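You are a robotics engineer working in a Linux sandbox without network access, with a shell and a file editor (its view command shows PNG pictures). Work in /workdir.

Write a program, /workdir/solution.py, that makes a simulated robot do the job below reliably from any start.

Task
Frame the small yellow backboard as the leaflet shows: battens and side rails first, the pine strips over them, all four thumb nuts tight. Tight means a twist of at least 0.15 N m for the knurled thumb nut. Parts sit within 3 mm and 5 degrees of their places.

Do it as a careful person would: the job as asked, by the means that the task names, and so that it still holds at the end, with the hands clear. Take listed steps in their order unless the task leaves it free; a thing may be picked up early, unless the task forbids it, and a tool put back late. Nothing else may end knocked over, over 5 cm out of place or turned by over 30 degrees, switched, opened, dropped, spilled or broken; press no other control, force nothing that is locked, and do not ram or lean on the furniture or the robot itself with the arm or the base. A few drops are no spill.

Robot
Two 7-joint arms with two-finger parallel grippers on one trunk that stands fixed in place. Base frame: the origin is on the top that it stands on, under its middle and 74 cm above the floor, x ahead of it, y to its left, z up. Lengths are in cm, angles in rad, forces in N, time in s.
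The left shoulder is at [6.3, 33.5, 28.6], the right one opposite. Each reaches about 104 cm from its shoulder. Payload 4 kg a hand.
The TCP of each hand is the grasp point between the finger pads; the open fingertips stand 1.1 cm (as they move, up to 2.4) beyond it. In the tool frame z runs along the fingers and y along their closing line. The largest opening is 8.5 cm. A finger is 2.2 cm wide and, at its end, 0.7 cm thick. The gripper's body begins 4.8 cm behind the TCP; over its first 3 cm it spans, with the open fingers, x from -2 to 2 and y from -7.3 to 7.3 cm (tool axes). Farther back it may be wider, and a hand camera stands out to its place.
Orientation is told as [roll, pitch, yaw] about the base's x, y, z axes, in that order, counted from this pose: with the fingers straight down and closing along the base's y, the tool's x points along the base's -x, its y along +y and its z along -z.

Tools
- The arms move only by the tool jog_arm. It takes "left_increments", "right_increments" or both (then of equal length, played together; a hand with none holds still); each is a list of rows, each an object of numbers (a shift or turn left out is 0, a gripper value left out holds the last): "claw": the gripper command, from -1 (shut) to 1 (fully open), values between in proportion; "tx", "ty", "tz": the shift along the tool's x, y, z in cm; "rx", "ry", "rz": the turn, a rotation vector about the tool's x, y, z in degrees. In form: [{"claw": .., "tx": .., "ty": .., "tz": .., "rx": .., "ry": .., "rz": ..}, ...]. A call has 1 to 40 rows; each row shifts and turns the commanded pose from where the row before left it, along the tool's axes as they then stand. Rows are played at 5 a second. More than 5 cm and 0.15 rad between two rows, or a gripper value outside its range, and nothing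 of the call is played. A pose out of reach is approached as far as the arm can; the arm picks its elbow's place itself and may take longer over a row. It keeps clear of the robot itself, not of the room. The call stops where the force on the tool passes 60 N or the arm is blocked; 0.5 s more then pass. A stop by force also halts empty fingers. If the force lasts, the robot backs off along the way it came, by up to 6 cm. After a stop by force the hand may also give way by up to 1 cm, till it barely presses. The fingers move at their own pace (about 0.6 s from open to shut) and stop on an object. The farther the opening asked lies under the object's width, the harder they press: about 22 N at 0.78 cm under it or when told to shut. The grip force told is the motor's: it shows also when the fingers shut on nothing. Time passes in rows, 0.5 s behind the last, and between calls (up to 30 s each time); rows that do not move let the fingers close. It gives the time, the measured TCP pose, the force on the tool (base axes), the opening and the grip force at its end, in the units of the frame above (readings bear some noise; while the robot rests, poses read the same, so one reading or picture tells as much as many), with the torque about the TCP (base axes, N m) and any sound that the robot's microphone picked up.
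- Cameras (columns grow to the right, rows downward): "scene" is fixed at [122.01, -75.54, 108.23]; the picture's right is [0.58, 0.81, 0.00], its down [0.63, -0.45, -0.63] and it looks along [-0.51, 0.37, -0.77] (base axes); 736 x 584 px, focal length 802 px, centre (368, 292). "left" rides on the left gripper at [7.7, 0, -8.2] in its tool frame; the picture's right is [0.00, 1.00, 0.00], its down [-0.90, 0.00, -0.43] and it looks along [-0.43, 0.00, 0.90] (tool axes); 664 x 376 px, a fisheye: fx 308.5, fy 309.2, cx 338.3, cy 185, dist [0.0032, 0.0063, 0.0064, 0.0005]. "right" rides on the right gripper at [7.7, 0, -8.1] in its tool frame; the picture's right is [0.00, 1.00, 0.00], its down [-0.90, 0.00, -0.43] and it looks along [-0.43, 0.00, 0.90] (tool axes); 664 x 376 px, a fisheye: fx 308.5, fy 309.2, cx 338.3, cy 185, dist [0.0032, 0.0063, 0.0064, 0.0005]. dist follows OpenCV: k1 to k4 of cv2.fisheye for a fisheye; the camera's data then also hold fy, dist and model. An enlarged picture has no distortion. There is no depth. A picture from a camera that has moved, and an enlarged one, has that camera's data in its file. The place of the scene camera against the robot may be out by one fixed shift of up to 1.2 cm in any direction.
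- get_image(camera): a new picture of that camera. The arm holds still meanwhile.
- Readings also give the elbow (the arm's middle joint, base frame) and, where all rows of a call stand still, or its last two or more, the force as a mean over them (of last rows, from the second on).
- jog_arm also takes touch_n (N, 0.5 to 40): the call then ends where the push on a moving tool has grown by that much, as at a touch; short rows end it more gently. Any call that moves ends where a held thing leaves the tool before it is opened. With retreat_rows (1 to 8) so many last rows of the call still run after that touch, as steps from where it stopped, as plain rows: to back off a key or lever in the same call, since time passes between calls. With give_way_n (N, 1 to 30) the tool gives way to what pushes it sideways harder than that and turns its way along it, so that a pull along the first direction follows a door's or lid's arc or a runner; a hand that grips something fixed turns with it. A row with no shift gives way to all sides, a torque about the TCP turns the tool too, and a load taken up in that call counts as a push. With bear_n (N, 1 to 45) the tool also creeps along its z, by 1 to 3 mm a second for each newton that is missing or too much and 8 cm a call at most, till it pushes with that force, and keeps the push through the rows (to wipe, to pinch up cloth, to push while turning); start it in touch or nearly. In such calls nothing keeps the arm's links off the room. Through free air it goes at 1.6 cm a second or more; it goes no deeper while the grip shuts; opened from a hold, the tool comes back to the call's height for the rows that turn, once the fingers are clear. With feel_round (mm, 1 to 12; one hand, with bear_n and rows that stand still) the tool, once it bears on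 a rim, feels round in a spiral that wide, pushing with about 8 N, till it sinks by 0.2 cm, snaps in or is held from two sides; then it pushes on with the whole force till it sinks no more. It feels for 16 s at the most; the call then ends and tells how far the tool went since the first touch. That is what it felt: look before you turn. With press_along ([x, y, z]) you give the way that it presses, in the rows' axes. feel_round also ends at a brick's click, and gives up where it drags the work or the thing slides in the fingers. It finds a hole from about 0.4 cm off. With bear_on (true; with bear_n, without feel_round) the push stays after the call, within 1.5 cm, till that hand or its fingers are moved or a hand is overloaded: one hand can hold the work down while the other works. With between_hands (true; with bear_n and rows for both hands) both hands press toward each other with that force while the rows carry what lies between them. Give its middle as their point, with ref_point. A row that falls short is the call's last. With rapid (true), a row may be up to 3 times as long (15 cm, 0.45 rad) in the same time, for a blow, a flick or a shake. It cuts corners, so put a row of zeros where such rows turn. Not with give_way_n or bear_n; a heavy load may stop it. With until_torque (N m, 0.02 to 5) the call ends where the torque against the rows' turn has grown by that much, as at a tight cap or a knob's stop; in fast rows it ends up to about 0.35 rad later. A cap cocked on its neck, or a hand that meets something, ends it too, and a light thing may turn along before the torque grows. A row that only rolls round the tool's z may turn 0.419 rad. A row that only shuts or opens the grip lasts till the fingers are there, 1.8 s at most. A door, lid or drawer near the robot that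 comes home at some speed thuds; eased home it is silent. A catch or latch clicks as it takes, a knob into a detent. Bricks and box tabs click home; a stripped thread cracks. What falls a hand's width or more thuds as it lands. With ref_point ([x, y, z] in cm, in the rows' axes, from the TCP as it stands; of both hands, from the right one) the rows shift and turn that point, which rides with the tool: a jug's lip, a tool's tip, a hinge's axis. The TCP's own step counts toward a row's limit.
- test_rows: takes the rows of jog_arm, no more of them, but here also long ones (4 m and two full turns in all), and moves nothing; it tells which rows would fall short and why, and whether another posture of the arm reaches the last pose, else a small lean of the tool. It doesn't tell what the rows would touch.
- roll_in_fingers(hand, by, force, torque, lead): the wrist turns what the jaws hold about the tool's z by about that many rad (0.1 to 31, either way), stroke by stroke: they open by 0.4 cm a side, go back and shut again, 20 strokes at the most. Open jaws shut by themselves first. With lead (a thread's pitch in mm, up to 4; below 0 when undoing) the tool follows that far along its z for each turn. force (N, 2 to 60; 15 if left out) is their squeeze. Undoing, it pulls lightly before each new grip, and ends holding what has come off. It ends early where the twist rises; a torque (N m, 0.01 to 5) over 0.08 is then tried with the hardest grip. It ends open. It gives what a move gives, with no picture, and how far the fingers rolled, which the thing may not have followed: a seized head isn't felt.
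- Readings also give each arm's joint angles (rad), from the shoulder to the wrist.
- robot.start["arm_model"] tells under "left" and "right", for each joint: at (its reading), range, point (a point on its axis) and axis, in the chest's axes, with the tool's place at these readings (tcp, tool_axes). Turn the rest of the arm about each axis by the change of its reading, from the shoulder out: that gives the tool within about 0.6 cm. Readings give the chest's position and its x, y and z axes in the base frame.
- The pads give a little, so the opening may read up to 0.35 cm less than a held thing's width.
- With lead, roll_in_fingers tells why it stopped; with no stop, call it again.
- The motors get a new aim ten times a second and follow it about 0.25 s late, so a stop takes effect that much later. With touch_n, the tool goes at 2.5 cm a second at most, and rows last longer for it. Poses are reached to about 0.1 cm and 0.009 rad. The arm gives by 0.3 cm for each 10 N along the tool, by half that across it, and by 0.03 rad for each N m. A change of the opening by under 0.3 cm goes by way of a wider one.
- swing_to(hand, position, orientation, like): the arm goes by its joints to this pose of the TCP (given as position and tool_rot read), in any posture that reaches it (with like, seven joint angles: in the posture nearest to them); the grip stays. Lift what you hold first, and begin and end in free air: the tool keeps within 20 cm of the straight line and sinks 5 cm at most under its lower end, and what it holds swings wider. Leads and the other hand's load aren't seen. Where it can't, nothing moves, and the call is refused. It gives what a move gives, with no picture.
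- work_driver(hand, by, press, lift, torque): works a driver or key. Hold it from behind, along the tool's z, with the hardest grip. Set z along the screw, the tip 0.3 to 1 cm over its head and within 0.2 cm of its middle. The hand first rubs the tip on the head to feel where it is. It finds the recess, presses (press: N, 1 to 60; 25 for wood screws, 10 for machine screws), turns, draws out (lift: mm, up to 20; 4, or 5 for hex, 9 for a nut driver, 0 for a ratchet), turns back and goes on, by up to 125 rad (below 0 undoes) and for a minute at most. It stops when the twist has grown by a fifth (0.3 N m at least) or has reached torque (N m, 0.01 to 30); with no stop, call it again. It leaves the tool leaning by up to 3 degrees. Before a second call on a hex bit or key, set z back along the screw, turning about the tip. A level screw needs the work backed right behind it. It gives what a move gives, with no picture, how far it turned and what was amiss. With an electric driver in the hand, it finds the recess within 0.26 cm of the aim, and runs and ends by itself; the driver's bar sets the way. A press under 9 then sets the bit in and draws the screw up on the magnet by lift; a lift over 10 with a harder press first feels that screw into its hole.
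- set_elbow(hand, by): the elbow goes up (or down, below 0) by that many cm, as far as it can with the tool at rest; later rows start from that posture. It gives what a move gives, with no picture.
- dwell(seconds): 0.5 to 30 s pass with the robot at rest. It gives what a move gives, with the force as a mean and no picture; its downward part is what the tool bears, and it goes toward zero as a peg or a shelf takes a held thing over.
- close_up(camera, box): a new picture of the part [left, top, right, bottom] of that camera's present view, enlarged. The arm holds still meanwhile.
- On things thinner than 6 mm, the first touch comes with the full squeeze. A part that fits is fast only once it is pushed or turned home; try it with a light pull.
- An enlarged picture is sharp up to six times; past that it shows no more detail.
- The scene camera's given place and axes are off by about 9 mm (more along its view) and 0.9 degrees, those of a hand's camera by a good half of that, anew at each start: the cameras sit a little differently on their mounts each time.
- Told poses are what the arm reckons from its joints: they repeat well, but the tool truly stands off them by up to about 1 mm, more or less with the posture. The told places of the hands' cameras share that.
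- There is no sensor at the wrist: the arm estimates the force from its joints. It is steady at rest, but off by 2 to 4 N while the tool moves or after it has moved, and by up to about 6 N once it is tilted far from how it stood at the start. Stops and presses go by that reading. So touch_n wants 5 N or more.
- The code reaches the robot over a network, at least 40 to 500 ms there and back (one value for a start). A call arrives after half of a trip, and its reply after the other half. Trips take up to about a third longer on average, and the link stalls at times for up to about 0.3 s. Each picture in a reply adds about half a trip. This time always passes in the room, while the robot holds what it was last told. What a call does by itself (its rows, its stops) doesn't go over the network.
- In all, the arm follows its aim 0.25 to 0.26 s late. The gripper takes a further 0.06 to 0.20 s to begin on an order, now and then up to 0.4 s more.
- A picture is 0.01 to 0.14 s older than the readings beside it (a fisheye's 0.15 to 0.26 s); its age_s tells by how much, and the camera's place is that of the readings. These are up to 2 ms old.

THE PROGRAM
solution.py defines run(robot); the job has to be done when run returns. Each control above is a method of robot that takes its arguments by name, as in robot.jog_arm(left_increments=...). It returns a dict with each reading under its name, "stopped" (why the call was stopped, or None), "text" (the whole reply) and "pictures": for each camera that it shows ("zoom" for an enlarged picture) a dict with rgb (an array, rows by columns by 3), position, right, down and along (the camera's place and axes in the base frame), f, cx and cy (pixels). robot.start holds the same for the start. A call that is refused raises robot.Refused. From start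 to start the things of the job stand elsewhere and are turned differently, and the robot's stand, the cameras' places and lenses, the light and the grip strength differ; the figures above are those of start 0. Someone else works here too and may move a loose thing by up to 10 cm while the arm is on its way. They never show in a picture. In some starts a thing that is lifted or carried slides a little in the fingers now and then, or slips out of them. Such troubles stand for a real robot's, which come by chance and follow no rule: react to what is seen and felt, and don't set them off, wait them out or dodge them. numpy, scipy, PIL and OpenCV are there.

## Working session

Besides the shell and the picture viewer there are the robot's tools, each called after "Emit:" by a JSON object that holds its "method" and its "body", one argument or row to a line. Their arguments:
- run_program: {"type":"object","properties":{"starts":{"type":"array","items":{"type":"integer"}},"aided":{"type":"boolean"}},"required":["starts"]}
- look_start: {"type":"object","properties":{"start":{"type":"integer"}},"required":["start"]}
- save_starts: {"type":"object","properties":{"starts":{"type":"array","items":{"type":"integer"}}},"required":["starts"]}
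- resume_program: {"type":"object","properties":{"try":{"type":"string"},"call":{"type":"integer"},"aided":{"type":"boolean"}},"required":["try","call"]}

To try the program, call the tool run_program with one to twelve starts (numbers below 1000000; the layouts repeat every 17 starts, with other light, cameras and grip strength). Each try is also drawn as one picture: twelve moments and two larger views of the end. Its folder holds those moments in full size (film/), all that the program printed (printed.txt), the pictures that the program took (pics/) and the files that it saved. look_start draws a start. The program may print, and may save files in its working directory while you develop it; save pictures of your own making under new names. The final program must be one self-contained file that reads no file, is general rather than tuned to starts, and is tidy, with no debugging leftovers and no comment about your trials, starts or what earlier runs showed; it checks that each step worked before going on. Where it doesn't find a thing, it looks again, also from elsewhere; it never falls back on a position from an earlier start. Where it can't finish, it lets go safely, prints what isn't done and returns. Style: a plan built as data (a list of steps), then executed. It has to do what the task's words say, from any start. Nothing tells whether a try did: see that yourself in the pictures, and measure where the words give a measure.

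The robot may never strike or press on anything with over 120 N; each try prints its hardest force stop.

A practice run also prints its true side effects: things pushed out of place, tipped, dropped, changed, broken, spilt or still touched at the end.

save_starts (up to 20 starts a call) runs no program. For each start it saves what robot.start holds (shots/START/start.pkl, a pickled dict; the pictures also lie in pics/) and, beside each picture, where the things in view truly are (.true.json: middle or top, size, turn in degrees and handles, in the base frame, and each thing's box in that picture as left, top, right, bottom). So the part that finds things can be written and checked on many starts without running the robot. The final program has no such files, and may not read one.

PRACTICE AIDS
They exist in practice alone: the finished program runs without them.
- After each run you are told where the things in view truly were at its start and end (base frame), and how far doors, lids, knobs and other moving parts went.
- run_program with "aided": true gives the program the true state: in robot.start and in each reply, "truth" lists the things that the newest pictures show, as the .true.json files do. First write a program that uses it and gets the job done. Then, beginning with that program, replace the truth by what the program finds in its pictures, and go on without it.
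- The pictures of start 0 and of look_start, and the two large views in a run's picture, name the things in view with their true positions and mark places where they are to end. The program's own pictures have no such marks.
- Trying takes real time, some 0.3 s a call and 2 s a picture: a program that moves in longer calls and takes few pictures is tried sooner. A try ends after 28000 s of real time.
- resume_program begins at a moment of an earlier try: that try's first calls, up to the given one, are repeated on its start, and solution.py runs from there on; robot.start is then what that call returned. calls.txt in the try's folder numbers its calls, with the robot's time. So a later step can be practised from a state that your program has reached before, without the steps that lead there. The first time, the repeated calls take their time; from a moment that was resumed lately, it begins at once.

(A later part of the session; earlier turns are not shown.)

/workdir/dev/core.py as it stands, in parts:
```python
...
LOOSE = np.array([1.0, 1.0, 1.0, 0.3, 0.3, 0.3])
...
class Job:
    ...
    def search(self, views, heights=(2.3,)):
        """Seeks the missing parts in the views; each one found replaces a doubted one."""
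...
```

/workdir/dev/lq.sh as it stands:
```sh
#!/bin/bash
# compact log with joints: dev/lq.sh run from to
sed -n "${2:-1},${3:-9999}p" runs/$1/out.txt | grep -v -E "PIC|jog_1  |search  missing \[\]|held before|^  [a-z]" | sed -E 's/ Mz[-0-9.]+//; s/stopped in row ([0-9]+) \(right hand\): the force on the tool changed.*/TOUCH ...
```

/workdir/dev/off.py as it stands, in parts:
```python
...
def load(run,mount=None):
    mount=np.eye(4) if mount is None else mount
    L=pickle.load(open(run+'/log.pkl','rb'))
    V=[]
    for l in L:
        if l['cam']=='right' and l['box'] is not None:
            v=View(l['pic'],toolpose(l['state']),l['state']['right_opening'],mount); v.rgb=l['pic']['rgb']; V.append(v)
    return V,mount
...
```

Emit:
{"method": "run_program", "body": {
  "starts": [70,77,79,80],
  "aided": true
}}

```text
start 70: the program ran to its end; ended at 1277 s after 769 calls; force stops 11, the hardest at 70 N; side effects: frame nut2 on the floor; frame end0 is still touched; frame nut1 is still touched; picture: runs/016_start70/film.png
truly, at the start (base frame, cm): small yellow backboard middle [52.0, -12.5, 3.4], turned 0.0 degrees; yellow frame batten middle [33.0, -17.0, 1.8], turned 90.0 degrees; yellow frame batten middle [71.0, -17.0, 1.8], turned 90.0 degrees; brown side rail middle [27.5, -17.0, 1.8], turned 90.0 degrees; brown side rail middle [76.2, -18.5, 1.8], turned 95.0 degrees; short pine cover strip middle [22.0, -17.0, 1.5], turned 90.0 degrees; short pine cover strip middle [82.0, -17.0, 1.5], turned 90.0 degrees; long pine cover strip middle [10.4, -15.2, 1.2], turned -89.0 degrees; long pine cover strip middle [92.4, -14.3, 1.4], turned -74.0 degrees; knurled thumb nut middle [39.1, -35.7, 0.6], turned 124.0 degrees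; knurled thumb nut middle [32.4, -35.2, 0.6], turned -121.0 degrees; knurled thumb nut middle [67.3, -35.7, 0.6], turned 120.0 degrees; knurled thumb nut middle [61.3, -30.5, 1.5], turned 83.0 degrees; picture frame leaflet middle [58.5, 14.6, 13.3], turned 5.0 degrees; frame work board middle [52.0, -17.0, 0.5], turned 0.0 degrees
truly, at the end (base frame, cm): small yellow backboard middle [30.0, -13.0, 3.4], turned -4.0 degrees; yellow frame batten middle [29.4, -21.8, 2.7], turned -4.0 degrees; yellow frame batten middle [30.7, -4.2, 2.7], turned 176.0 degrees; brown side rail middle [17.3, -12.0, 2.7], turned -94.0 degrees; brown side rail middle [42.9, -13.9, 2.7], turned 86.0 degrees; short pine cover strip middle [17.3, -12.0, 4.2], turned 85.0 degrees; short pine cover strip middle [42.8, -13.9, 4.2], turned 86.0 degrees; long pine cover strip middle [30.7, -4.2, 4.2], turned 175.0 degrees; long pine cover strip middle [29.4, -21.7, 4.2], turned 176.0 degrees; knurled thumb nut middle [16.6, -20.8, 6.0], turned -171.0 degrees; knurled thumb nut middle [17.9, -3.3, 5.9], turned 172.0 degrees; knurled thumb nut middle [112.2, -46.1, -73.4], turned 62.0 degrees; knurled thumb nut middle [43.4, -5.1, 5.9], turned -58.0 degrees; frame work board middle [34.8, -17.2, 0.5], turned -6.0 degrees; picture frame leaflet middle [58.5, 15.0, 13.3], turned 4.0 degrees
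fit long strip: the fingers missed the long strip
fit long strip: the fingers missed the long strip
fit long strip: the fingers missed the long strip
fit long strip: the fingers missed the long strip
fit long strip: the part slipped out of the fingers
fit nut: the arm fell short
fit nut: the arm fell short
fit nut: the arm fell short
fit nut: the arm has no room for the strokes
fit nut: the nut is no longer where it was
fit nut: no nut is in sight
fit nut: stopped in row 1 (right hand): the force on the tool passed its limit at 62 N (the readings are from after the stop); the commanded pose is now the measured one
fit nut: stopped in row 2 (right hand): the force on the tool passed its limit at 68 N (the readings are from after the stop); the commanded pose is now the measured one
fit nut: stopped in row 1 (right hand): the force on the tool passed its limit at 62 N (the readings are from after the stop); the commanded pose is now the measured one
fit nut: stopped in row 1 (right hand): the force on the tool passed its limit at 62 N (the readings are from after the stop); the commanded pose is now the measured one
fit nut: stopped in row 1 (right hand): the force on the tool passed its limit at 62 N (the readings are from after the stop); the commanded pose is now the measured one
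fit nut: stopped in row 1 (right hand): the force on the tool passed its limit at 62 N (the readings are from after the stop); the commanded pose is now the measured one
fit nut: stopped in row 1 (right hand): the force on the tool passed its limit at 62 N (the readings are from after the stop); the commanded pose is now the measured one
fit nut: stopped in row 2 (right hand): the force on the tool passed its limit at 62 N (the readings are from after the stop); the commanded pose is now the measured one
withdrawing: stopped in row 1 (right hand): the force on the tool passed its limit at 62 N (the readings are from after the stop); the commanded pose is now the measured one
withdrawing: stopped in row 2 (right hand): the force on the tool passed its limit at 64 N (the readings are from after the stop); the commanded pose is now the measured one
withdrawing: stopped in row 2 (right hand): the force on the tool passed its limit at 70 N (the readings are from after the stop); the commanded pose is now the measured one
done 11

start 77: the program ran to its end; ended at 669 s after 437 calls; force stops 0; side effects: none; picture: runs/016_start77/film.png
truly, at the start (base frame, cm): small yellow backboard middle [52.0, -12.5, 3.4], turned 0.0 degrees; yellow frame batten middle [33.0, -17.0, 1.8], turned 90.0 degrees; yellow frame batten middle [71.0, -17.0, 1.8], turned 90.0 degrees; brown side rail middle [27.5, -17.0, 1.8], turned 90.0 degrees; brown side rail middle [76.8, -23.1, 1.8], turned -100.0 degrees; short pine cover strip middle [22.0, -17.0, 1.5], turned 90.0 degrees; short pine cover strip middle [82.0, -17.0, 1.5], turned 90.0 degrees; long pine cover strip middle [11.3, -14.9, 1.3], turned -100.0 degrees; long pine cover strip middle [93.0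, -25.2, 1.4], turned 51.0 degrees; knurled thumb nut middle [46.7, -34.2, 1.2], turned -176.0 degrees; knurled thumb nut middle [27.7, -29.0, 1.5], turned -117.0 degrees; knurled thumb nut middle [70.9, -36.2, 0.6], turned 175.0 degrees; knurled thumb nut middle [62.9, -33.7, 1.1], turned 101.0 degrees; picture frame leaflet middle [44.9, 13.1, 13.3], turned 1.0 degrees; frame work board middle [52.0, -17.0, 0.5], turned 0.0 degrees
truly, at the end (base frame, cm): small yellow backboard middle [52.1, -12.5, 3.4], turned 0.0 degrees; yellow frame batten middle [52.2, -21.3, 2.7], turned 0.0 degrees; yellow frame batten middle [52.1, -3.7, 2.7], turned -180.0 degrees; brown side rail middle [39.3, -12.6, 2.7], turned -90.0 degrees; brown side rail middle [64.9, -12.4, 2.7], turned -90.0 degrees; short pine cover strip middle [39.3, -12.6, 4.2], turned 90.0 degrees; short pine cover strip middle [64.9, -12.4, 4.2], turned 90.0 degrees; long pine cover strip middle [52.1, -3.7, 4.2], turned -180.0 degrees; long pine cover strip middle [52.2, -21.2, 4.2], turned 0.0 degrees; knurled thumb nut middle [64.9, -21.3, 5.9], turned 66.0 degrees; knurled thumb nut middle [39.3, -21.3, 5.9], turned 73.0 degrees; knurled thumb nut middle [39.3, -3.7, 5.9], turned 51.0 degrees; knurled thumb nut middle [64.9, -3.7, 6.0], turned -144.0 degrees; frame work board middle [52.0, -17.0, 0.5], turned 0.0 degrees; picture frame leaflet middle [44.9, 13.1, 13.3], turned 1.0 degrees
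fit nut: the arm fell short
fit nut: the arm fell short
done 12

start 79: the program ran to its end; ended at 1191 s after 791 calls; force stops 0; side effects: none; picture: runs/016_start79/film.png
truly, at the start (base frame, cm): small yellow backboard middle [52.1, -14.8, 3.4], turned -179.0 degrees; yellow frame batten middle [33.0, -17.0, 1.8], turned 90.0 degrees; yellow frame batten middle [71.0, -17.0, 1.8], turned 90.0 degrees; brown side rail middle [27.5, -17.0, 1.8], turned 90.0 degrees; brown side rail middle [76.5, -17.0, 1.8], turned 90.0 degrees; short pine cover strip middle [22.0, -17.0, 1.5], turned 90.0 degrees; short pine cover strip middle [85.6, -21.6, 1.5], turned 93.0 degrees; long pine cover strip middle [16.5, -17.0, 1.5], turned 90.0 degrees; long pine cover strip middle [90.5, -16.1, 1.5], turned -89.0 degrees; knurled thumb nut middle [11.3, -18.0, 1.1], turned 180.0 degrees; knurled thumb nut middle [46.9, -35.8, 0.6], turned 70.0 degrees; knurled thumb nut middle [56.6, -36.2, 0.6], turned 90.0 degrees; knurled thumb nut middle [63.7, -31.4, 1.5], turned -3.0 degrees; picture frame leaflet middle [50.5, 16.3, 13.3], turned -2.0 degrees; frame work board middle [52.0, -17.0, 0.5], turned 0.0 degrees
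truly, at the end (base frame, cm): small yellow backboard middle [52.0, -14.8, 3.4], turned -179.0 degrees; yellow frame batten middle [52.1, -23.6, 2.7], turned 1.0 degrees; yellow frame batten middle [51.9, -6.0, 2.7], turned -179.0 degrees; brown side rail middle [39.2, -14.9, 2.7], turned -90.0 degrees; brown side rail middle [64.8, -14.7, 2.7], turned 90.0 degrees; short pine cover strip middle [39.2, -15.0, 4.2], turned 91.0 degrees; short pine cover strip middle [64.9, -14.7, 4.2], turned 90.0 degrees; long pine cover strip middle [52.0, -6.0, 4.2], turned 1.0 degrees; long pine cover strip middle [52.2, -23.6, 4.2], turned -180.0 degrees; knurled thumb nut middle [64.9, -23.5, 5.9], turned 47.0 degrees; knurled thumb nut middle [39.2, -6.1, 5.9], turned 6.0 degrees; knurled thumb nut middle [39.3, -23.7, 5.9], turned -63.0 degrees; knurled thumb nut middle [64.8, -5.9, 5.9], turned -147.0 degrees; frame work board middle [52.0, -17.0, 0.5], turned 0.0 degrees; picture frame leaflet middle [50.5, 16.3, 13.3], turned -2.0 degrees
fit nut: the part slipped out of the fingers
fit nut: the arm fell short
fit nut: the arm fell short
fit nut: there is no way to take the nut
fit nut: there is no way to take the nut
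fit nut: there is no way to take the nut
fit nut: the part slipped out of the fingers
fit nut: the part slipped out of the fingers
done 12

start 80: the program ran to its end; ended at 705 s after 401 calls; force stops 0; side effects: none; picture: runs/016_start80/film.png
truly, at the start (base frame, cm): small yellow backboard middle [55.7, -14.1, 3.4], turned -92.0 degrees; yellow frame batten middle [33.0, -17.0, 1.8], turned 90.0 degrees; yellow frame batten middle [71.0, -17.0, 1.8], turned 90.0 degrees; brown side rail middle [27.5, -17.0, 1.8], turned 90.0 degrees; brown side rail middle [76.5, -17.0, 1.8], turned 90.0 degrees; short pine cover strip middle [21.6, -7.0, 1.5], turned 93.0 degrees; short pine cover strip middle [82.0, -17.0, 1.5], turned 90.0 degrees; long pine cover strip middle [16.5, -17.0, 1.5], turned 90.0 degrees; long pine cover strip middle [90.4, -18.7, 1.5], turned 76.0 degrees; knurled thumb nut middle [12.1, -18.0, 1.5], turned 92.0 degrees; knurled thumb nut middle [39.8, -35.6, 0.6], turned 179.0 degrees; knurled thumb nut middle [66.2, -34.4, 0.6], turned 166.0 degrees; knurled thumb nut middle [61.9, -31.2, 1.5], turned -179.0 degrees; picture frame leaflet middle [54.5, 16.7, 13.3], turned 14.0 degrees; frame work board middle [52.0, -17.0, 0.5], turned 0.0 degrees
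truly, at the end (base frame, cm): small yellow backboard middle [55.8, -14.1, 3.4], turned -92.0 degrees; yellow frame batten middle [47.0, -13.8, 2.7], turned 88.0 degrees; yellow frame batten middle [64.7, -14.4, 2.7], turned 88.0 degrees; brown side rail middle [56.3, -1.3, 2.7], turned -1.0 degrees; brown side rail middle [55.4, -27.0, 2.7], turned 178.0 degrees; short pine cover strip middle [55.4, -27.0, 4.2], turned -2.0 degrees; short pine cover strip middle [56.3, -1.3, 4.2], turned 178.0 degrees; long pine cover strip middle [47.1, -13.8, 4.2], turned -92.0 degrees; long pine cover strip middle [64.7, -14.5, 4.2], turned -92.0 degrees; knurled thumb nut middle [65.1, -1.6, 6.0], turned -96.0 degrees; knurled thumb nut middle [46.6, -26.6, 5.9], turned 112.0 degrees; knurled thumb nut middle [64.2, -27.2, 5.9], turned 58.0 degrees; knurled thumb nut middle [47.5, -1.0, 5.9], turned 119.0 degrees; frame work board middle [52.0, -17.0, 0.5], turned 0.0 degrees
fit nut: the arm fell short
fit nut: the arm fell short
done 12
```

```bash
cd /workdir; grep -n -E "^=== |!!|MISSED|GHOST|DRAG|PRESS" runs/016_start70/out.txt | cut -c1-140 | head -70
```

```text
5:=== STEP 0 fit batten attempt 0 after call 3
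41: MISSED long strip[92.4,-14.3,1.4] yaw-74.0 T11
42: GHOST long strip[92.13,-14.51,2.1] h105.0 T11 s0.76
74:=== STEP 1 fit batten attempt 0 after call 46
108:=== STEP 2 fit side rail attempt 0 after call 70
142:=== STEP 3 fit side rail attempt 0 after call 94
174:=== STEP 4 fit short strip attempt 0 after call 116
206:=== STEP 5 fit short strip attempt 0 after call 138
239:=== STEP 6 fit long strip attempt 0 after call 161
294:=== STEP 7 fit long strip attempt 0 after call 202
311: !! pick the fingers missed the long strip
312: !! carry_out the fingers missed the long strip
313:=== STEP 7 fit long strip attempt 1 after call 214
361: !! pick the fingers missed the long strip
362: !! carry_out the fingers missed the long strip
363:=== STEP 7 fit long strip attempt 2 after call 250
412: !! pick the fingers missed the long strip
413: !! carry_out the fingers missed the long strip
414:=== STEP 7 fit long strip attempt 3 after call 287
462: !! pick the fingers missed the long strip
463: !! carry_out the fingers missed the long strip
464:=== STEP 7 fit long strip attempt 4 after call 323
520: !! set_down the part slipped out of the fingers
521: !! carry_out the part slipped out of the fingers
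522:=== STEP 7 fit long strip attempt 5 after call 366
567: DRAG long strip[81.15,-17.71,0.62] h89.9 T0 s0.94 by [-4.83,-1.29,0.] at [80.36,-17.49,3.86] yaw165.0 l20.0 r0.0 d67
579: DRAG long strip[81.01,-17.88,0.64] h90.0 T0 s0.94 by [-4.83,-1.29,0.] at [80.22,-17.67,3.88] yaw165.0 l20.0 r0.0 d67
648:=== STEP 8 fit nut attempt 0 after call 455
683: !! overlook the arm fell short
684: !! sight the arm fell short
685: !! carry_out the arm fell short
686:=== STEP 8 fit nut attempt 1 after call 482
710:=== STEP 9 fit nut attempt 0 after call 501
744: !! overlook the arm fell short
745: !! sight the arm fell short
746: !! carry_out the arm fell short
747:=== STEP 9 fit nut attempt 1 after call 527
768:=== STEP 10 fit nut attempt 0 after call 543
788: !! line_up the arm fell short
789: !! carry_out the arm fell short
790:=== STEP 10 fit nut attempt 1 after call 558
837: MISSED nut[23.7,-2.5,5.9] yaw-180.0 T0
838: MISSED nut[112.2,-46.1,-73.4] yaw62.0 T0
839: MISSED nut[49.1,-5.6,5.9] yaw-67.0 T0
840: GHOST nut[34.71,-5.6,3.85] h-5.9 T69 s0.51
869: !! carry_out the arm has no room for the strokes
870:=== STEP 10 fit nut attempt 2 after call 619
892:=== STEP 11 fit nut attempt 0 after call 636
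912: DRAG nut[45.25,7.04,1.15] h135.0 T51 s0.51 by [0.,-5.,0.] at [45.25,4.36,4.66] yaw270.0 l60.0 r0.0 d41
926: !! pick the nut is no longer where it was
927: !! carry_out the nut is no longer where it was
928:=== STEP 11 fit nut attempt 1 after call 658
964: MISSED nut[20.4,-20.5,6.] yaw-179.0 T0
965: MISSED nut[24.1,-3.2,5.9] yaw175.0 T0
966: MISSED nut[112.2,-46.1,-73.4] yaw62.0 T0
967: MISSED nut[49.1,-8.5,5.9] yaw-65.0 T0
968: !! carry_out no nut is in sight
969:=== STEP 11 fit nut attempt 2 after call 688
1005: MISSED nut[20.4,-20.5,6.] yaw-179.0 T0
1006: MISSED nut[112.2,-46.1,-73.4] yaw62.0 T0
1007: MISSED nut[49.1,-8.5,5.9] yaw-65.0 T0
1027: !! set_down stopped in row 1 (right hand): the force on the tool passed its limit at 62 N (the readings are from after the stop); the 
1028: !! carry_out stopped in row 1 (right hand): the force on the tool passed its limit at 62 N (the readings are from after the stop); the
1029:=== STEP 11 fit nut attempt 3 after call 734
1033: !! set_down stopped in row 2 (right hand): the force on the tool passed its limit at 68 N (the readings are from after the stop); the 
1034: !! carry_out stopped in row 2 (right hand): the force on the tool passed its limit at 68 N (the readings are from after the stop); the
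1035:=== STEP 11 fit nut attempt 4 after call 738
1038: !! set_down stopped in row 1 (right hand): the force on the tool passed its limit at 62 N (the readings are from after the stop); the 
1039: !! carry_out stopped in row 1 (right hand): the force on the tool passed its limit at 62 N (the readings are from after the stop); the
1040:=== STEP 11 fit nut attempt 5 after call 741
```

View /workdir/runs/016_start70/film.png

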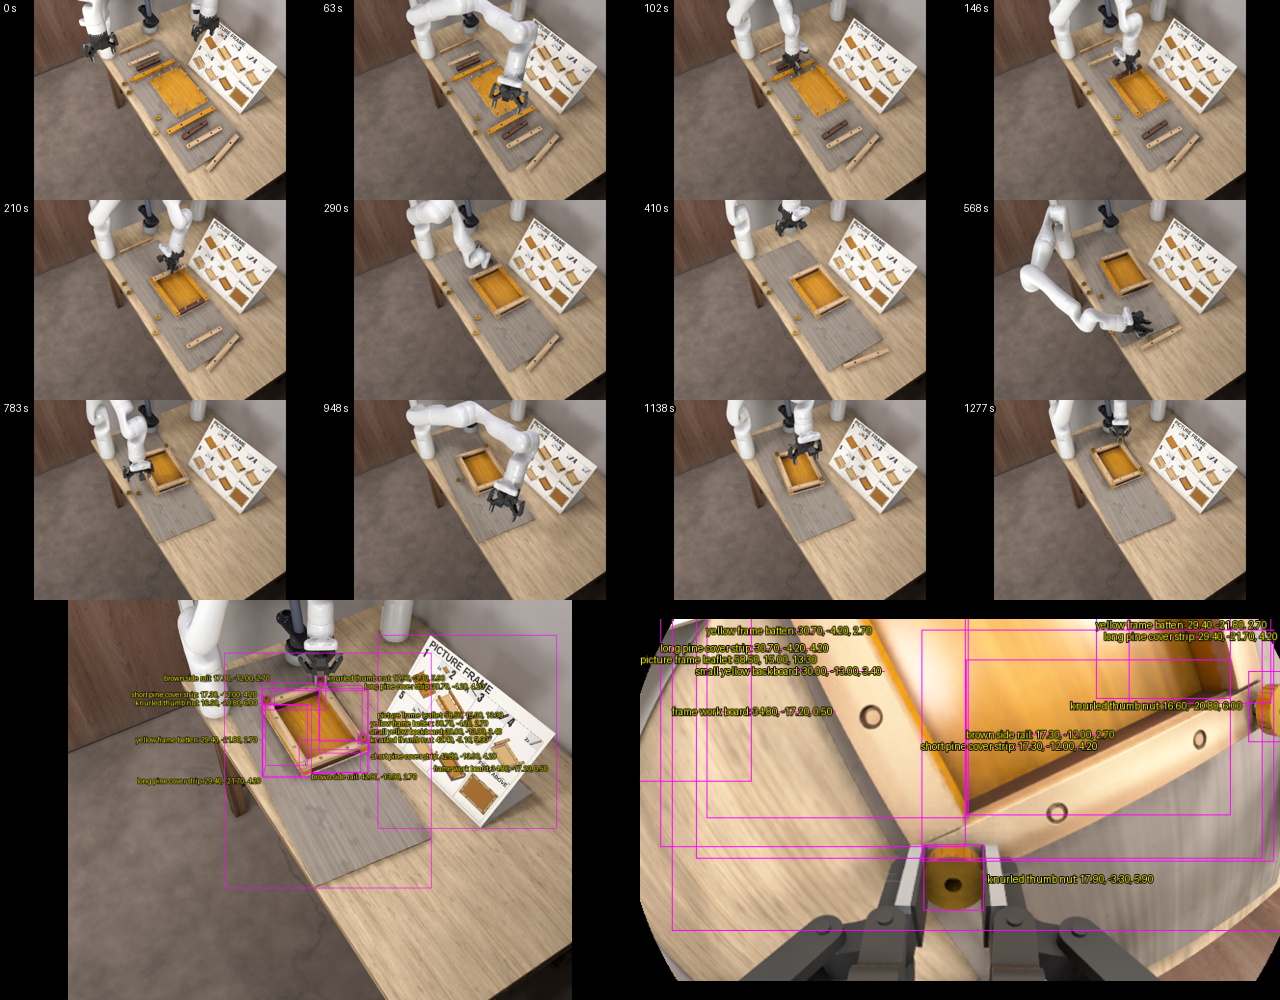

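```bash
cd /workdir; W=190 dev/lq.sh 016_start70 294 312; echo ...; W=190 dev/lq.sh 016_start70 335 362;  echo ...; W=190 dev/lq.sh 016_start70 490 521; grep -E "^SURVEY|^  long|GHOST long|MISSED long" runs/016_start70/out.txt | head -24 | cut -c1-170; tail -1 runs/016_start*/out.txt
```

```text
=== STEP 7 fit long strip attempt 0 after call 202
 grasp long strip[92.13,-14.51,2.1] h105.0 T11 s0.76 -> c9.9 [92.89,-16.43,3.1] yaw162.4 l49.8 r8.8 d72 o8.2 skew50 x-2.0
#204 jog_11  [85.55,-12.31,12.18] yaw162.1 l49.7 r8.7 d67 F[5.,-1.,-1.] o8.51 q[0.7,1.2,0.6,0.9,0.3,0.7,-1.2] t326 
 recheck long strip[92.39,-14.32,1.42] h105.7 T11 s0.89
 grasp long strip[92.39,-14.32,1.42] h105.7 T11 s0.89 -> c11.1 [91.57,-10.39,2.65] yaw219.3 l52.4 r-14.0 d72 o8.5 skew-54 x-3.0
#208 jog_12  [86.71,-17.75,11.13] yaw219.5 l52.4 r-13.9 d67 F[4.,5.,-2.] o8.51 q[-0.4,1.5,-1.4,0.8,0.7,0.8,0.8] t330 
 recheck long strip[92.36,-14.26,1.41] h105.8 T10 s0.94
 grasp long strip[92.36,-14.26,1.41] h105.8 T10 s0.94 -> c10.4 [92.08,-12.26,2.53] yaw219.5 l52.8 r-13.8 d73 o8.5 skew-54 x-2.0
#212 jog_4  [92.4,-12.53,5.56] yaw219.7 l52.9 r-13.8 d73 F[4.,3.,-2.] o8.51 q[-0.1,1.6,-1.4,0.3,0.6,0.9,1.] t332 
#213 jog_8 {'touch_n': 9.0} [92.05,-12.19,2.49] yaw219.8 l52.9 r-13.7 d73 F[4.,4.,-2.] o8.51 q[-0.1,1.7,-1.4,0.3,0.6,0.9,1.] t335 
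#214 jog_15  [91.46,-13.17,3.2] yaw220.0 l52.5 r-13.2 d72 F[4.,2.,-1.] o0.00 q[-0.2,1.7,-1.4,0.4,0.6,0.9,1.] t339 stopped in row 15 (right hand): the held thing left the tool; the commanded 
 !! pick the fingers missed the long strip
 !! carry_out the fingers missed the long strip
...
#234 jog_14  [53.33,-21.69,31.59] yaw167.9 l10.2 r-0.2 d55 F[1.,1.,-1.] o8.51 q[0.3,0.3,0.,1.5,0.1,1.2,-0.5] t368 
#237 jog_9  [82.49,-20.93,30.48] yaw177.6 l21.7 r-0.2 d73 F[2.,1.,-1.] o8.51 q[0.2,1.,0.,0.2,0.1,1.5,-0.2] t371 
#240 jog_10  [78.15,-29.32,27.2] yaw118.3 l25.0 r-0.1 d73 F[2.,-2.,-1.] o8.51 q[0.3,1.1,0.2,0.3,0.2,1.6,-1.2] t374 
 search long strip[95.13,-14.18,0.6] h85.6 T0 s0.87; nut[61.26,-30.51,1.47] h3.5 T0 s0.94; nut[39.04,-35.73,0.58] h2.8 T0 s0.91; nut[67.24,-35.73,0.55] h2.0 T0 s0.94; nut[32.33,-35.2,0.6] h-
SURVEY mount[0.489,-0.234,0.213,0.012,0.,0.009] backboard[51.95,-12.56,1.77] h-0.2 T0 s0.80 work board[52.04,-17.04,0.9] h-0.1 T0 s0.53
 grasp long strip[95.13,-14.18,0.6] h85.6 T0 s0.87 -> c11.0 [94.9,-12.58,2.29] yaw225.7 l50.0 r0.0 d73 o6.2 skew-40 x-2.3
#244 jog_16  [89.11,-18.65,11.45] yaw225.6 l49.9 r0.2 d67 F[4.,3.,-2.] o8.51 q[-0.3,1.3,-0.9,0.9,0.2,0.6,0.9] t384 
 recheck long strip[95.14,-14.19,0.57] h85.6 T0 s0.90
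 grasp long strip[95.14,-14.19,0.57] h85.6 T0 s0.90 -> c11.5 [94.91,-12.59,2.41] yaw225.7 l50.0 r0.1 d73 o6.2 skew-40 x-2.4
#248 jog_4  [94.91,-12.55,5.42] yaw225.6 l49.9 r0.1 d72 F[4.,1.,-1.] o6.25 q[-0.1,1.5,-0.9,0.3,0.2,0.7,1.] t387 
#249 jog_8 {'touch_n': 9.0} [94.86,-12.56,2.34] yaw226.0 l49.9 r0.2 d73 F[4.,3.,-3.] o6.25 q[0.,1.6,-0.9,0.3,0.2,0.7,1.] t389 
#250 jog_10  [94.75,-12.99,3.56] yaw225.8 l50.5 r0.2 d72 F[4.,2.,6.] o0.00 q[-0.1,1.6,-0.9,0.3,0.2,0.7,1.] t393 
 !! pick the fingers missed the long strip
 !! carry_out the fingers missed the long strip
...
#347 jog_9  [82.06,-18.56,30.59] yaw202.0 l21.9 r-0.1 d73 F[2.,2.,-2.] o8.51 q[0.1,1.,-0.2,0.2,0.1,1.5,0.2] t538 
#350 jog_10  [78.69,-25.87,27.32] yaw141.7 l25.4 r-0.5 d69 F[2.,1.,-1.] o8.51 q[0.3,0.9,0.2,0.7,0.2,1.3,-0.9] t541 
 search long strip[98.,-16.03,0.58] h67.0 T0 s0.85; nut[61.26,-30.5,1.48] h0.1 T0 s0.91; nut[39.04,-35.73,0.57] h-4.7 T0 s0.93; nut[32.32,-35.21,0.59] h-6.5 T0 s0.92; nut[67.23,-35.71,0.59] 
SURVEY mount[0.489,-0.234,0.213,0.012,0.,0.009] backboard[51.95,-12.56,1.78] h-0.2 T0 s0.80 work board[52.04,-17.04,0.9] h-0.1 T0 s0.53
 grasp long strip[98.,-16.03,0.58] h67.0 T0 s0.85 -> c8.9 [96.32,-18.48,2.47] yaw237.1 l60.0 r10.1 d72 o4.0 skew-19 x-0.0
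#354 jog_15  [89.55,-25.37,9.91] yaw237.5 l59.6 r10.4 d66 F[5.,2.,-3.] o8.51 q[-0.5,1.5,-1.3,0.9,0.5,0.5,1.1] t552 
 recheck long strip[97.98,-16.01,0.57] h67.1 T0 s0.86
 grasp long strip[97.98,-16.01,0.57] h67.1 T0 s0.86 -> c8.7 [96.31,-18.47,2.46] yaw237.1 l60.0 r10.0 d72 o4.0 skew-19 x-0.0
#358 jog_4  [96.22,-18.39,5.49] yaw236.3 l60.1 r9.5 d72 F[4.,3.,-3.] o4.05 q[-0.2,1.7,-1.3,0.4,0.5,0.7,1.3] t555 
#359 jog_8 {'touch_n': 9.0} [96.24,-18.28,2.44] yaw237.7 l60.1 r10.5 d72 F[5.,4.,-4.] o4.05 q[-0.2,1.7,-1.4,0.3,0.4,0.7,1.3] t558 
#360 jog_2  [96.43,-18.45,2.9] yaw238.9 l60.3 r11.7 d72 F[9.,1.,0.] o2.60 q[-0.2,1.7,-1.4,0.3,0.4,0.7,1.4] t559 
#361 jog_6  [96.28,-18.45,3.62] yaw238.5 l60.1 r11.1 d72 F[7.,2.,-4.] o2.55 q[-0.2,1.7,-1.4,0.3,0.4,0.7,1.3] t560 
#362 jog_4  [96.29,-18.39,5.4] yaw238.4 l60.1 r11.0 d72 F[7.,4.,-5.] o2.53 q[-0.2,1.7,-1.3,0.4,0.4,0.7,1.3] t562 
 held [-0.1,0.18,3.44] rot[0.1,-60.2,0.3] UNSEEN handy=False
#366 jog_13  [74.72,-22.09,5.99] yaw252.8 l60.0 r0.7 d63 F[3.,5.,-3.] o0.00 q[-0.7,1.6,-1.4,1.1,0.5,0.8,1.4] t566 stopped in row 13 (right hand): the held thing left the tool; the commanded 
 !! set_down the part slipped out of the fingers
 !! carry_out the part slipped out of the fingers
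SURVEY mount[0.489,-0.234,0.213,0.012,0.,0.009] backboard[51.95,-12.52,1.77] h-0.0 T0 s0.78 work board[52.04,-17.04,0.9] h-0.1 T0 s0.53
  long strip[92.13,-14.51,2.1] h105.0 T11 s0.76
  long strip[10.43,-15.13,1.2] h90.1 T90 s0.76
 MISSED long strip[92.4,-14.3,1.4] yaw-74.0 T11
 GHOST long strip[92.13,-14.51,2.1] h105.0 T11 s0.76
SURVEY mount[0.489,-0.234,0.213,0.012,0.,0.009] backboard[51.95,-12.56,1.77] h-0.2 T0 s0.80 work board[52.04,-17.04,0.9] h-0.1 T0 s0.53
  long strip[95.13,-14.18,0.6] h85.6 T0 s0.87
SURVEY mount[0.489,-0.234,0.213,0.012,0.,0.009] backboard[51.94,-12.55,1.77] h-0.2 T0 s0.77 work board[52.04,-17.04,0.9] h-0.1 T0 s0.53
  long strip[95.5,-14.35,0.56] h80.9 T0 s0.84
SURVEY mount[0.489,-0.234,0.213,0.012,0.,0.009] backboard[51.95,-12.54,1.75] h-0.2 T0 s0.80 work board[52.04,-17.04,0.9] h-0.1 T0 s0.53
  long strip[97.14,-15.59,0.58] h78.3 T0 s0.87
SURVEY mount[0.489,-0.234,0.213,0.012,0.,0.009] backboard[51.95,-12.56,1.78] h-0.2 T0 s0.80 work board[52.04,-17.04,0.9] h-0.1 T0 s0.53
  long strip[98.,-16.03,0.58] h67.0 T0 s0.85
SURVEY mount[0.489,-0.234,0.213,0.012,0.,0.009] backboard[37.73,-12.55,1.78] h-5.9 T0 s0.81 work board[52.04,-17.04,0.9] h-0.1 T0 s0.53
  long strip[81.14,-17.7,0.62] h90.0 T0 s0.85
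SURVEY mount[0.489,-0.234,0.213,0.012,0.,0.009] backboard[35.24,-12.8,1.67] h-6.8 T0 s0.73 work board[52.04,-17.04,0.9] h-0.1 T0 s0.53
SURVEY mount[0.489,-0.234,0.213,0.012,0.,0.009] backboard[34.7,-14.49,1.69] h-12.0 T0 s0.73 work board[52.04,-17.04,0.9] h-0.1 T0 s0.53
SURVEY mount[0.489,-0.234,0.213,0.012,0.,0.009] backboard[34.73,-14.48,1.74] h-11.9 T0 s0.73 work board[52.04,-17.04,0.9] h-0.1 T0 s0.53tail: option used in invalid context -- 1
```

```bash
cd /workdir
cat > dev/sk.py <<'EOF'
import re,glob,sys
for f in sorted(glob.glob('/workdir/runs/01[1-9]_*/out.txt')+glob.glob('/workdir/runs/02*/out.txt')):
    L=open(f).read().split('\n'); g=None
    for i,l in enumerate(L):
        if l.startswith(' grasp'): g=l
        elif g and (l.startswith(' held [') or '!! pick' in l or '!! measure' in l):
            m=re.search(r'skew(-?\d+)',g)
            if m and abs(int(m[1]))>4 and 'nut' not in g: print(f.split('/')[3],re.sub(r' c[\d.]+ \[.*?\]| s0\.\d+| grasp ','',g),'=>',l[:75])
            g=None
EOF
python3 dev/sk.py; python3 - <<'EOF'
import json
for s in range(17):
    t=json.load(open(f'/workdir/shots/{s}/pics/000_scene.true.json'))['things']
    print(s,[(x['name'][:5],x['centre'],x['yaw']%180,x['tilt']) for x in t if x['centre'][0]>83 and (x['centre'][0]!=87.5)])
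EOF
```

```text
012_start53 long strip[92.48,-14.11,1.37] h106.0 T10 -> yaw219.5 l52.9 r-14.1 d72 o8.5 skew-54 x-3.0 =>  held [-3.02,0.02,-1.63] rot[0.6,-59.6,-0.6] s0.79 handy=False
012_start53 long strip[10.41,-15.2,1.19] h90.9 T90 -> yaw265.9 l-20.0 r0.0 d30 o3.2 skew-5 x0.3 =>  held [0.22,0.01,2.62] rot[88.9,15.8,-16.] UNSEEN handy=False
012_start58 long strip[92.6,-13.82,1.21] h75.6 T10 -> yaw219.3 l52.8 r-13.4 d72 o5.5 skew-25 x1.0 =>  held [0.89,0.01,5.27] rot[-0.1,-60.1,0.] UNSEEN handy=False
012_start66 short strip[95.84,-13.07,1.01] h110.4 T7 -> yaw168.9 l52.9 r4.0 d72 o8.5 skew55 x-1.0 =>  held [-0.36,0.05,2.06] rot[0.,-56.8,-0.5] s0.78 handy=False
013_start57 long strip[98.51,-14.43,0.57] h99.8 T0 -> yaw214.8 l60.0 r0.0 d72 o8.5 skew-65 x0.8 =>  held [1.73,0.01,6.63] rot[0.3,-63.9,0.2] s0.66 handy=False
013_start58 long strip[92.57,-13.87,1.14] h75.7 T10 -> yaw218.9 l53.2 r-13.9 d72 o5.5 skew-25 x-0.2 =>  held [-0.14,-0.02,3.58] rot[-0.1,-60.2,-0.2] UNSEEN handy=False
013_start60 long strip[11.38,-14.85,1.38] h80.0 T15 -> yaw250.0 l-15.5 r5.3 d28 o4.4 skew-8 x0.2 =>  !! pick stopped in row 26 (left hand): the arm was blocked (hand on the ot
013_start60 long strip[11.39,-14.84,1.37] h80.0 T15 -> yaw53.2 l53.4 r-25.6 d47 o4.4 skew-5 x-1.0 =>  !! pick stopped in row 4 (right hand): the arm was blocked (forearm on the
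016_start70 long strip[10.41,-15.25,1.19] h90.8 T90 -> yaw265.8 l-20.0 r-0.0 d30 o3.2 skew-5 x0.3 =>  held [0.22,-0.1,2.66] rot[-88.9,15.6,15.5] UNSEEN handy=False
016_start70 long strip[92.36,-14.26,1.41] h105.8 T10 -> yaw219.5 l52.8 r-13.8 d73 o8.5 skew-54 x-2.0 =>  !! pick the fingers missed the long strip
016_start70 long strip[95.14,-14.19,0.57] h85.6 T0 -> yaw225.7 l50.0 r0.1 d73 o6.2 skew-40 x-2.4 =>  !! pick the fingers missed the long strip
016_start70 long strip[95.4,-14.41,0.66] h81.2 T0 -> yaw226.4 l50.5 r0.3 d73 o6.3 skew-35 x-1.0 =>  !! pick the fingers missed the long strip
016_start70 long strip[97.13,-15.59,0.56] h78.3 T0 -> yaw223.4 l60.0 r0.0 d72 o6.3 skew-35 x-1.2 =>  !! pick the fingers missed the long strip
016_start70 long strip[97.98,-16.01,0.57] h67.1 T0 -> yaw237.1 l60.0 r10.0 d72 o4.0 skew-19 x-0.0 =>  held [-0.1,0.18,3.44] rot[0.1,-60.2,0.3] UNSEEN handy=False
016_start77 long strip[93.1,-25.23,1.4] h51.2 T6 -> yaw227.9 l36.2 r4.9 d72 o4.2 skew-6 x-0.7 =>  held [-0.83,0.06,2.33] rot[0.2,-39.8,-0.2] UNSEEN handy=False
016_start79 short strip[85.53,-21.57,1.47] h93.4 T0 -> yaw83.4 l-20.1 r-10.0 d73 o4.0 skew-13 x0.2 =>  held [0.12,0.05,2.77] rot[-1.3,19.8,-1.1] s0.79 handy=False
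016_start79 long strip[90.43,-16.06,1.47] h91.5 T0 -> yaw241.5 l60.0 r-0.0 d72 o5.8 skew-30 x-1.2 =>  held [-1.07,-0.01,1.92] rot[0.2,-60.1,0.] s0.87 handy=False
016_start80 long strip[90.39,-18.83,1.47] h-104.1 T0 -> yaw250.9 l40.0 r10.0 d72 o4.4 skew-11 x-0.8 =>  held [-0.79,-0.12,2.55] rot[0.1,-39.9,0.1] UNSEEN handy=False
0 [('long ', [90.5, -25.4, 1.5], 109.0, 0)]
1 []
2 [('long ', [92.4, -14.3, 1.4], 106.0, 11)]
3 [('long ', [88.5, -13.1, 1.5], 101.0, 0)]
4 [('long ', [97.2, -14.8, 1.2], 147.0, 3)]
5 [('short', [83.5, -9.9, 1.5], 71.0, 0), ('long ', [90.8, -11.9, 1.5], 89.0, 0)]
6 [('long ', [98.5, -14.4, 0.6], 100.0, 0)]
7 [('short', [83.3, -22.7, 1.5], 89.0, 0), ('long ', [92.5, -13.8, 1.4], 76.0, 12)]
8 [('long ', [97.8, -22.2, 1.1], 125.0, 4)]
9 [('long ', [93.0, -25.2, 1.4], 51.0, 6)]
10 [('long ', [91.5, -11.7, 1.5], 68.0, 0)]
11 [('short', [85.6, -21.6, 1.5], 93.0, 0), ('long ', [90.5, -16.1, 1.5], 91.0, 0)]
12 [('long ', [90.4, -18.7, 1.5], 76.0, 0)]
13 []
14 [('short', [83.1, -23.6, 1.5], 92.0, 0), ('long ', [89.0, -17.7, 1.5], 90.0, 0)]
15 [('short', [95.9, -13.1, 1.1], 110.0, 7), ('long ', [87.7, -10.2, 1.5], 97.0, 0)]
16 [('long ', [94.1, -23.8, 1.2], 110.0, 7)]
```

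```bash
cd /workdir; W=200 dev/lq.sh 016_start70 672 686; echo ....; W=200 dev/lq.sh 016_start70 768 800;  echo ....; W=260 dev/lq.sh 016_start70 856 870; for s in 77 79 80; do echo == $s; grep -B3 -E "!! (overlook|line_up|pick|set_down|survey) the arm fell" runs/016_start$s/out.txt | grep "#" | sed -E 's/F\[[^]]*\] Mz[^ ]*//' | cut -c1-200; tail -n 1 runs/016_start$s/out.txt; done
```

```text
#472 jog_2  [23.64,-2.58,8.98] yaw218.8 l-0.9 r-0.1 d37 F[1.,2.,-2.] o2.49 q[0.6,0.5,-0.5,2.1,0.4,0.6,-0.8] t730 
#473 jog_2  [23.71,-2.54,9.07] yaw218.8 l-0.4 r-0.3 d37 F[0.,1.,-1.] o2.49 q[0.6,0.5,-0.5,2.1,0.4,0.6,-0.8] t730 
#474 jog_2  [23.59,-2.45,9.06] yaw218.8 l-0.9 r-0.1 d37 F[0.,1.,-2.] o2.49 q[0.6,0.5,-0.5,2.1,0.4,0.6,-0.8] t731 
#475 jog_2  [23.65,-2.53,9.08] yaw218.4 l-0.5 r0.1 d37 F[1.,2.,-1.] o2.49 q[0.6,0.5,-0.5,2.1,0.4,0.6,-0.8] t732 
#476 jog_6 {'bear_n': 5.0} [23.61,-2.55,8.04] yaw218.4 l-0.5 r0.1 d37 F[-1.,0.,8.] o2.49 q[0.7,0.5,-0.5,2.1,0.4,0.6,-0.8] t734 
#477 roll {'by': 3, 'force': 15, 'torque': 0.28, 'lead': 1.0} [23.66,-2.5,7.68] yaw46.6 l0.4 r0.2 d37 F[0.,2.,0.] o3.76 q[1.4,0.5,0.6,2.1,-0.5,0.6,-2.9] t743 fingers rolled: 3.002 | strokes: 2
#478 jog_2  [23.66,-2.49,7.68] yaw46.6 l0.4 r0.2 d37 F[0.,2.,0.] o3.87 q[1.4,0.5,0.6,2.1,-0.5,0.6,-2.9] t745 
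#479 jog_4  [23.71,-2.53,11.69] yaw46.6 l0.4 r0.2 d38 F[2.,1.,-1.] o3.87 q[1.6,0.5,0.8,2.1,-0.5,0.8,-2.8] t746 
#480 set_ {'by': 15} [23.71,-2.53,11.7] yaw46.7 l0.5 r0.2 d38 F[0.,0.,-2.] o3.87 q[1.5,0.4,0.7,2.1,-0.4,0.7,-2.9] t747 
#481 jog_40  [30.28,-5.92,11.8] yaw331.5 l0.5 r0.5 d39 F[0.,1.,0.] o8.51 q[1.6,1.6,2.1,2.1,-1.3,2.1,-3.1] t751 
#482 jog_30  [30.25,-6.05,11.8] yaw331.4 l0.6 r0.4 d39 F[0.,2.,-1.] o8.51 q[1.6,1.5,2.1,2.1,-1.3,2.1,-3.1] t752 
 !! overlook the arm fell short
 !! sight the arm fell short
 !! carry_out the arm fell short
=== STEP 8 fit nut attempt 1 after call 482
....
=== STEP 10 fit nut attempt 0 after call 543
 grasp nut[39.05,-35.7,0.59] h-0.3 T0 s0.92 -> c0.1 [39.05,-35.7,2.64] yaw120.0 l0.0 r-0.0 d34 o4.3 skew0 x0.0
#545 jog_11  [38.95,-35.7,15.68] yaw119.8 l-0.0 r-0.1 d38 F[0.,2.,-2.] o8.51 q[-0.2,0.3,-0.1,2.1,0.1,0.8,-1.] t845 
 recheck nut[39.07,-35.7,0.6] h-0.3 T0 s0.97
 grasp nut[39.07,-35.7,0.6] h-0.3 T0 s0.97 -> c0.0 [39.07,-35.7,2.65] yaw120.0 l0.0 r-0.0 d34 o4.3 skew0 x0.0
#549 jog_4  [39.16,-35.79,5.65] yaw120.0 l-0.2 r0.1 d34 F[0.,2.,-1.] o4.31 q[-0.2,0.5,-0.1,2.2,0.1,0.4,-1.1] t848 
#550 jog_2  [39.04,-35.72,5.65] yaw120.0 l0.3 r-0.2 d34 F[0.,2.,0.] o4.31 q[-0.2,0.5,-0.1,2.2,0.1,0.4,-1.1] t849 
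#551 jog_8 {'touch_n': 9.0} [39.17,-35.58,3.01] yaw120.2 l-0.2 r-0.5 d34 F[-1.,3.,7.] o4.40 q[-0.2,0.6,-0.1,2.2,0.1,0.3,-1.1] t851 
#552 jog_2  [39.56,-35.47,3.27] yaw120.2 l0.2 r-0.9 d34 F[4.,5.,13.] o2.49 q[-0.2,0.6,-0.1,2.2,0.1,0.3,-1.1] t852 
#553 jog_7  [39.03,-35.71,3.84] yaw120.0 l0.1 r0.1 d34 F[2.,1.,-2.] o2.49 q[-0.1,0.6,-0.1,2.2,0.1,0.4,-1.1] t854 
#554 jog_4  [39.05,-35.71,5.7] yaw120.0 l0.1 r0.1 d34 F[0.,1.,-2.] o2.49 q[-0.2,0.5,-0.1,2.2,0.1,0.4,-1.1] t855 
 held [0.02,0.05,2.64] rot[-3.1,-0.7,-59.5] s0.86 handy=True
#557 jog_15  [22.02,-21.64,10.45] yaw187.0 l-1.5 r-2.8 d23 F[-1.,1.,-1.] o2.49 q[-0.5,0.7,-1.5,2.5,1.,0.8,-1.6] t862 
 !! line_up the arm fell short
 !! carry_out the arm fell short
=== STEP 10 fit nut attempt 1 after call 558
#560 set_ {'by': 15} [21.72,-21.33,10.49] yaw188.0 l-1.8 r-2.4 d24 F[0.,2.,-2.] o2.49 q[-0.4,0.4,-1.2,2.5,0.7,0.6,-1.3] t864 
#561 jog_9  [34.48,-27.65,6.72] yaw165.4 l-0.6 r-2.9 d30 F[0.,1.,-3.] o2.49 q[-0.5,0.6,-0.9,2.3,0.9,0.6,-1.3] t867 
#562 jog_7 {'touch_n': 6.0} [34.51,-27.52,4.31] yaw164.9 l-0.7 r-2.9 d29 F[1.,2.,-2.] o2.49 q[-0.4,0.7,-0.8,2.3,1.,0.5,-1.4] t868 
#563 jog_2  [34.51,-27.52,4.31] yaw164.9 l-0.7 r-2.9 d29 F[1.,1.,-1.] o3.85 q[-0.4,0.7,-0.8,2.3,1.,0.5,-1.4] t870 
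#564 jog_8  [34.46,-27.71,9.31] yaw164.8 l-0.7 r-2.9 d31 F[0.,2.,-1.] o3.85 q[-0.6,0.6,-1.,2.3,0.8,0.6,-1.2] t872 
 set down nut[34.52,-27.43,1.5] h44.4 T0 s0.97
#565 set_ {'by': 15} [34.49,-27.69,9.28] yaw164.9 l-0.7 r-3.0 d31 F[1.,3.,-1.] o3.85 q[-0.2,0.4,-0.4,2.3,0.2,0.5,-0.6] t874 
#566 jog_12  [52.1,-26.03,30.02] yaw89.8 l0.1 r0.2 d57 F[0.,2.,-1.] o8.51 q[0.1,0.4,-0.1,1.4,0.,1.4,-1.8] t877 
#567 swin  [51.99,-26.01,30.02] yaw89.8 l-0.0 r0.1 d57 F[0.,1.,1.] o8.51 q[0.1,0.4,0.,1.4,0.,1.4,-1.7] t878 
#568 jog_7  [35.25,-14.13,26.5] yaw89.8 l0.1 r0.1 d45 F[1.,0.,0.] o8.51 q[0.4,0.2,-0.2,1.8,0.,1.2,-2.2] t880 
....
 held [0.02,-0.02,2.02] rot[0.3,0.8,73.4] s0.89 handy=True
#611 jog_16  [21.33,-21.09,9.68] yaw194.3 l-1.7 r0.1 d24 F[0.,1.,-1.] o2.44 q[-0.3,0.8,-1.5,2.5,1.,0.9,-1.7] t967 
 held [0.02,-0.01,2.01] rot[0.6,1.,73.4] s0.90 handy=True
 line_up [21.53,-20.,7.39] yaw201.7 l-1.5 r0.2 d23 vs board [21.53,-20.01,7.39] s0.55
#615 jog_3  [21.5,-19.97,8.97] yaw201.6 l-1.3 r0.4 d24 F[0.,2.,1.] o2.44 q[-0.3,0.8,-1.5,2.5,1.1,0.9,-1.7] t970 
#616 jog_2  [21.59,-20.04,9.] yaw202.1 l-1.6 r0.0 d24 F[-1.,2.,-1.] o2.44 q[-0.3,0.8,-1.5,2.5,1.1,0.9,-1.6] t971 
#617 jog_2  [21.52,-19.99,8.97] yaw201.5 l-1.3 r0.4 d24 F[1.,2.,-2.] o2.44 q[-0.3,0.8,-1.5,2.5,1.1,0.9,-1.7] t972 
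#618 jog_6 {'bear_n': 5.0} [21.56,-20.,8.01] yaw201.6 l-1.4 r0.5 d23 F[-2.,-1.,2.] o2.44 q[-0.2,0.8,-1.4,2.5,1.1,0.9,-1.7] t973 
#619 roll {'by': 3, 'force': 15, 'torque': 0.28, 'lead': 1.0} [21.71,-19.99,8.28] yaw94.6 l0.3 r1.4 d24 F[1.,2.,-1.] o2.49 q[-0.1,0.4,-0.9,2.5,0.8,0.5,-3.1] t1027 fingers rolled: 1.466 | strokes: 6 | stopped: the arm has no room for the strokes
 !! carry_out the arm has no room for the strokes
=== STEP 10 fit nut attempt 2 after call 619
== 77
   #278 set_ {'by': 15} [39.35,-3.64,11.87] yaw28.1 l1.0 r0.1 d47  o3.96 q[1.,0.6,0.5,1.8,-0.4,0.9,-3.] t413/626 
   #279 jog_40  [41.44,-4.97,14.22] yaw337.5 l0.5 r0.3 d48  o8.51 q[1.4,1.5,2.1,1.8,-1.4,2.,-3.1] t416/629 
   #280 jog_17  [41.4,-5.07,14.22] yaw337.4 l0.6 r0.3 d48  o8.51 q[1.4,1.5,2.1,1.8,-1.4,2.,-3.1] t417/629 
   #371 set_ {'by': 15} [39.44,-21.21,11.93] yaw5.1 l1.7 r1.1 d39  o3.96 q[0.8,0.5,0.7,2.1,-0.4,0.8,-2.9] t555/869 
   #372 jog_40  [42.57,-19.35,14.86] yaw308.2 l1.2 r1.0 d42  o8.49 q[1.1,1.5,2.1,2.,-1.2,2.,-3.1] t558/873 
   #373 jog_2  [42.46,-19.53,14.83] yaw308.2 l1.3 r1.0 d42  o8.49 q[1.1,1.5,2.1,2.,-1.2,2.,-3.1] t558/874 
END real 1049 cpu 37
== 79
   #313 set_ {'by': 15} [39.21,-6.22,11.69] yaw29.0 l1.0 r0.1 d45  o3.93 q[1.1,0.6,0.6,1.9,-0.4,0.9,-2.9] t480/749 
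   #314 jog_40  [41.45,-7.66,14.51] yaw331.9 l0.6 r0.1 d47  o8.48 q[1.3,1.5,2.1,1.8,-1.3,2.,-3.1] t483/753 
   #315 jog_17  [41.4,-7.78,14.53] yaw331.9 l0.7 r0.1 d47  o8.48 q[1.3,1.5,2.1,1.8,-1.3,2.,-3.1] t484/754 
   #379 set_ {'by': 15} [39.35,-23.75,12.11] yaw4.7 l0.8 r1.3 d38  o3.93 q[0.8,0.4,0.7,2.1,-0.4,0.7,-2.8] t590/949 
   #380 jog_40  [42.58,-22.18,15.28] yaw302.7 l0.6 r1.3 d42  o8.48 q[1.,1.5,2.1,2.,-1.2,2.,-3.1] t594/952 
   #381 jog_2  [42.46,-22.33,15.26] yaw302.2 l0.7 r1.4 d41  o8.48 q[1.,1.5,2.1,2.,-1.2,2.,-3.1] t594/952 
END real 1774 cpu 59
== 80
   #267 jog_4  [46.59,-26.61,11.65] yaw359.0 l0.9 r0.7 d44  o3.92 q[0.7,0.6,0.8,1.9,-0.6,0.9,-2.7] t455/657 
   #268 set_ {'by': 15} [46.58,-26.65,11.68] yaw358.9 l0.9 r0.7 d44  o3.92 q[0.6,0.5,0.6,1.9,-0.4,0.8,-2.9] t456/658 
   #269 jog_12  [51.19,-19.76,19.09] yaw319.5 l0.4 r0.4 d52  o8.51 q[1.,1.4,2.1,1.6,-1.3,2.1,-3.1] t459/660 
   #306 jog_4  [47.36,-1.04,11.64] yaw26.5 l0.7 r1.6 d54  o3.89 q[1.,0.7,0.6,1.5,-0.5,1.,-2.9] t526/777 
   #307 jog_40  [48.8,-2.65,13.49] yaw346.3 l0.6 r1.2 d55  o8.51 q[1.2,1.4,1.9,1.5,-1.5,2.,-3.1] t529/780 
   #308 jog_11  [48.72,-2.66,13.52] yaw346.3 l0.6 r1.3 d54  o8.51 q[1.2,1.5,2.,1.5,-1.5,2.,-3.1] t530/781 
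END real 1067 cpu 36
```

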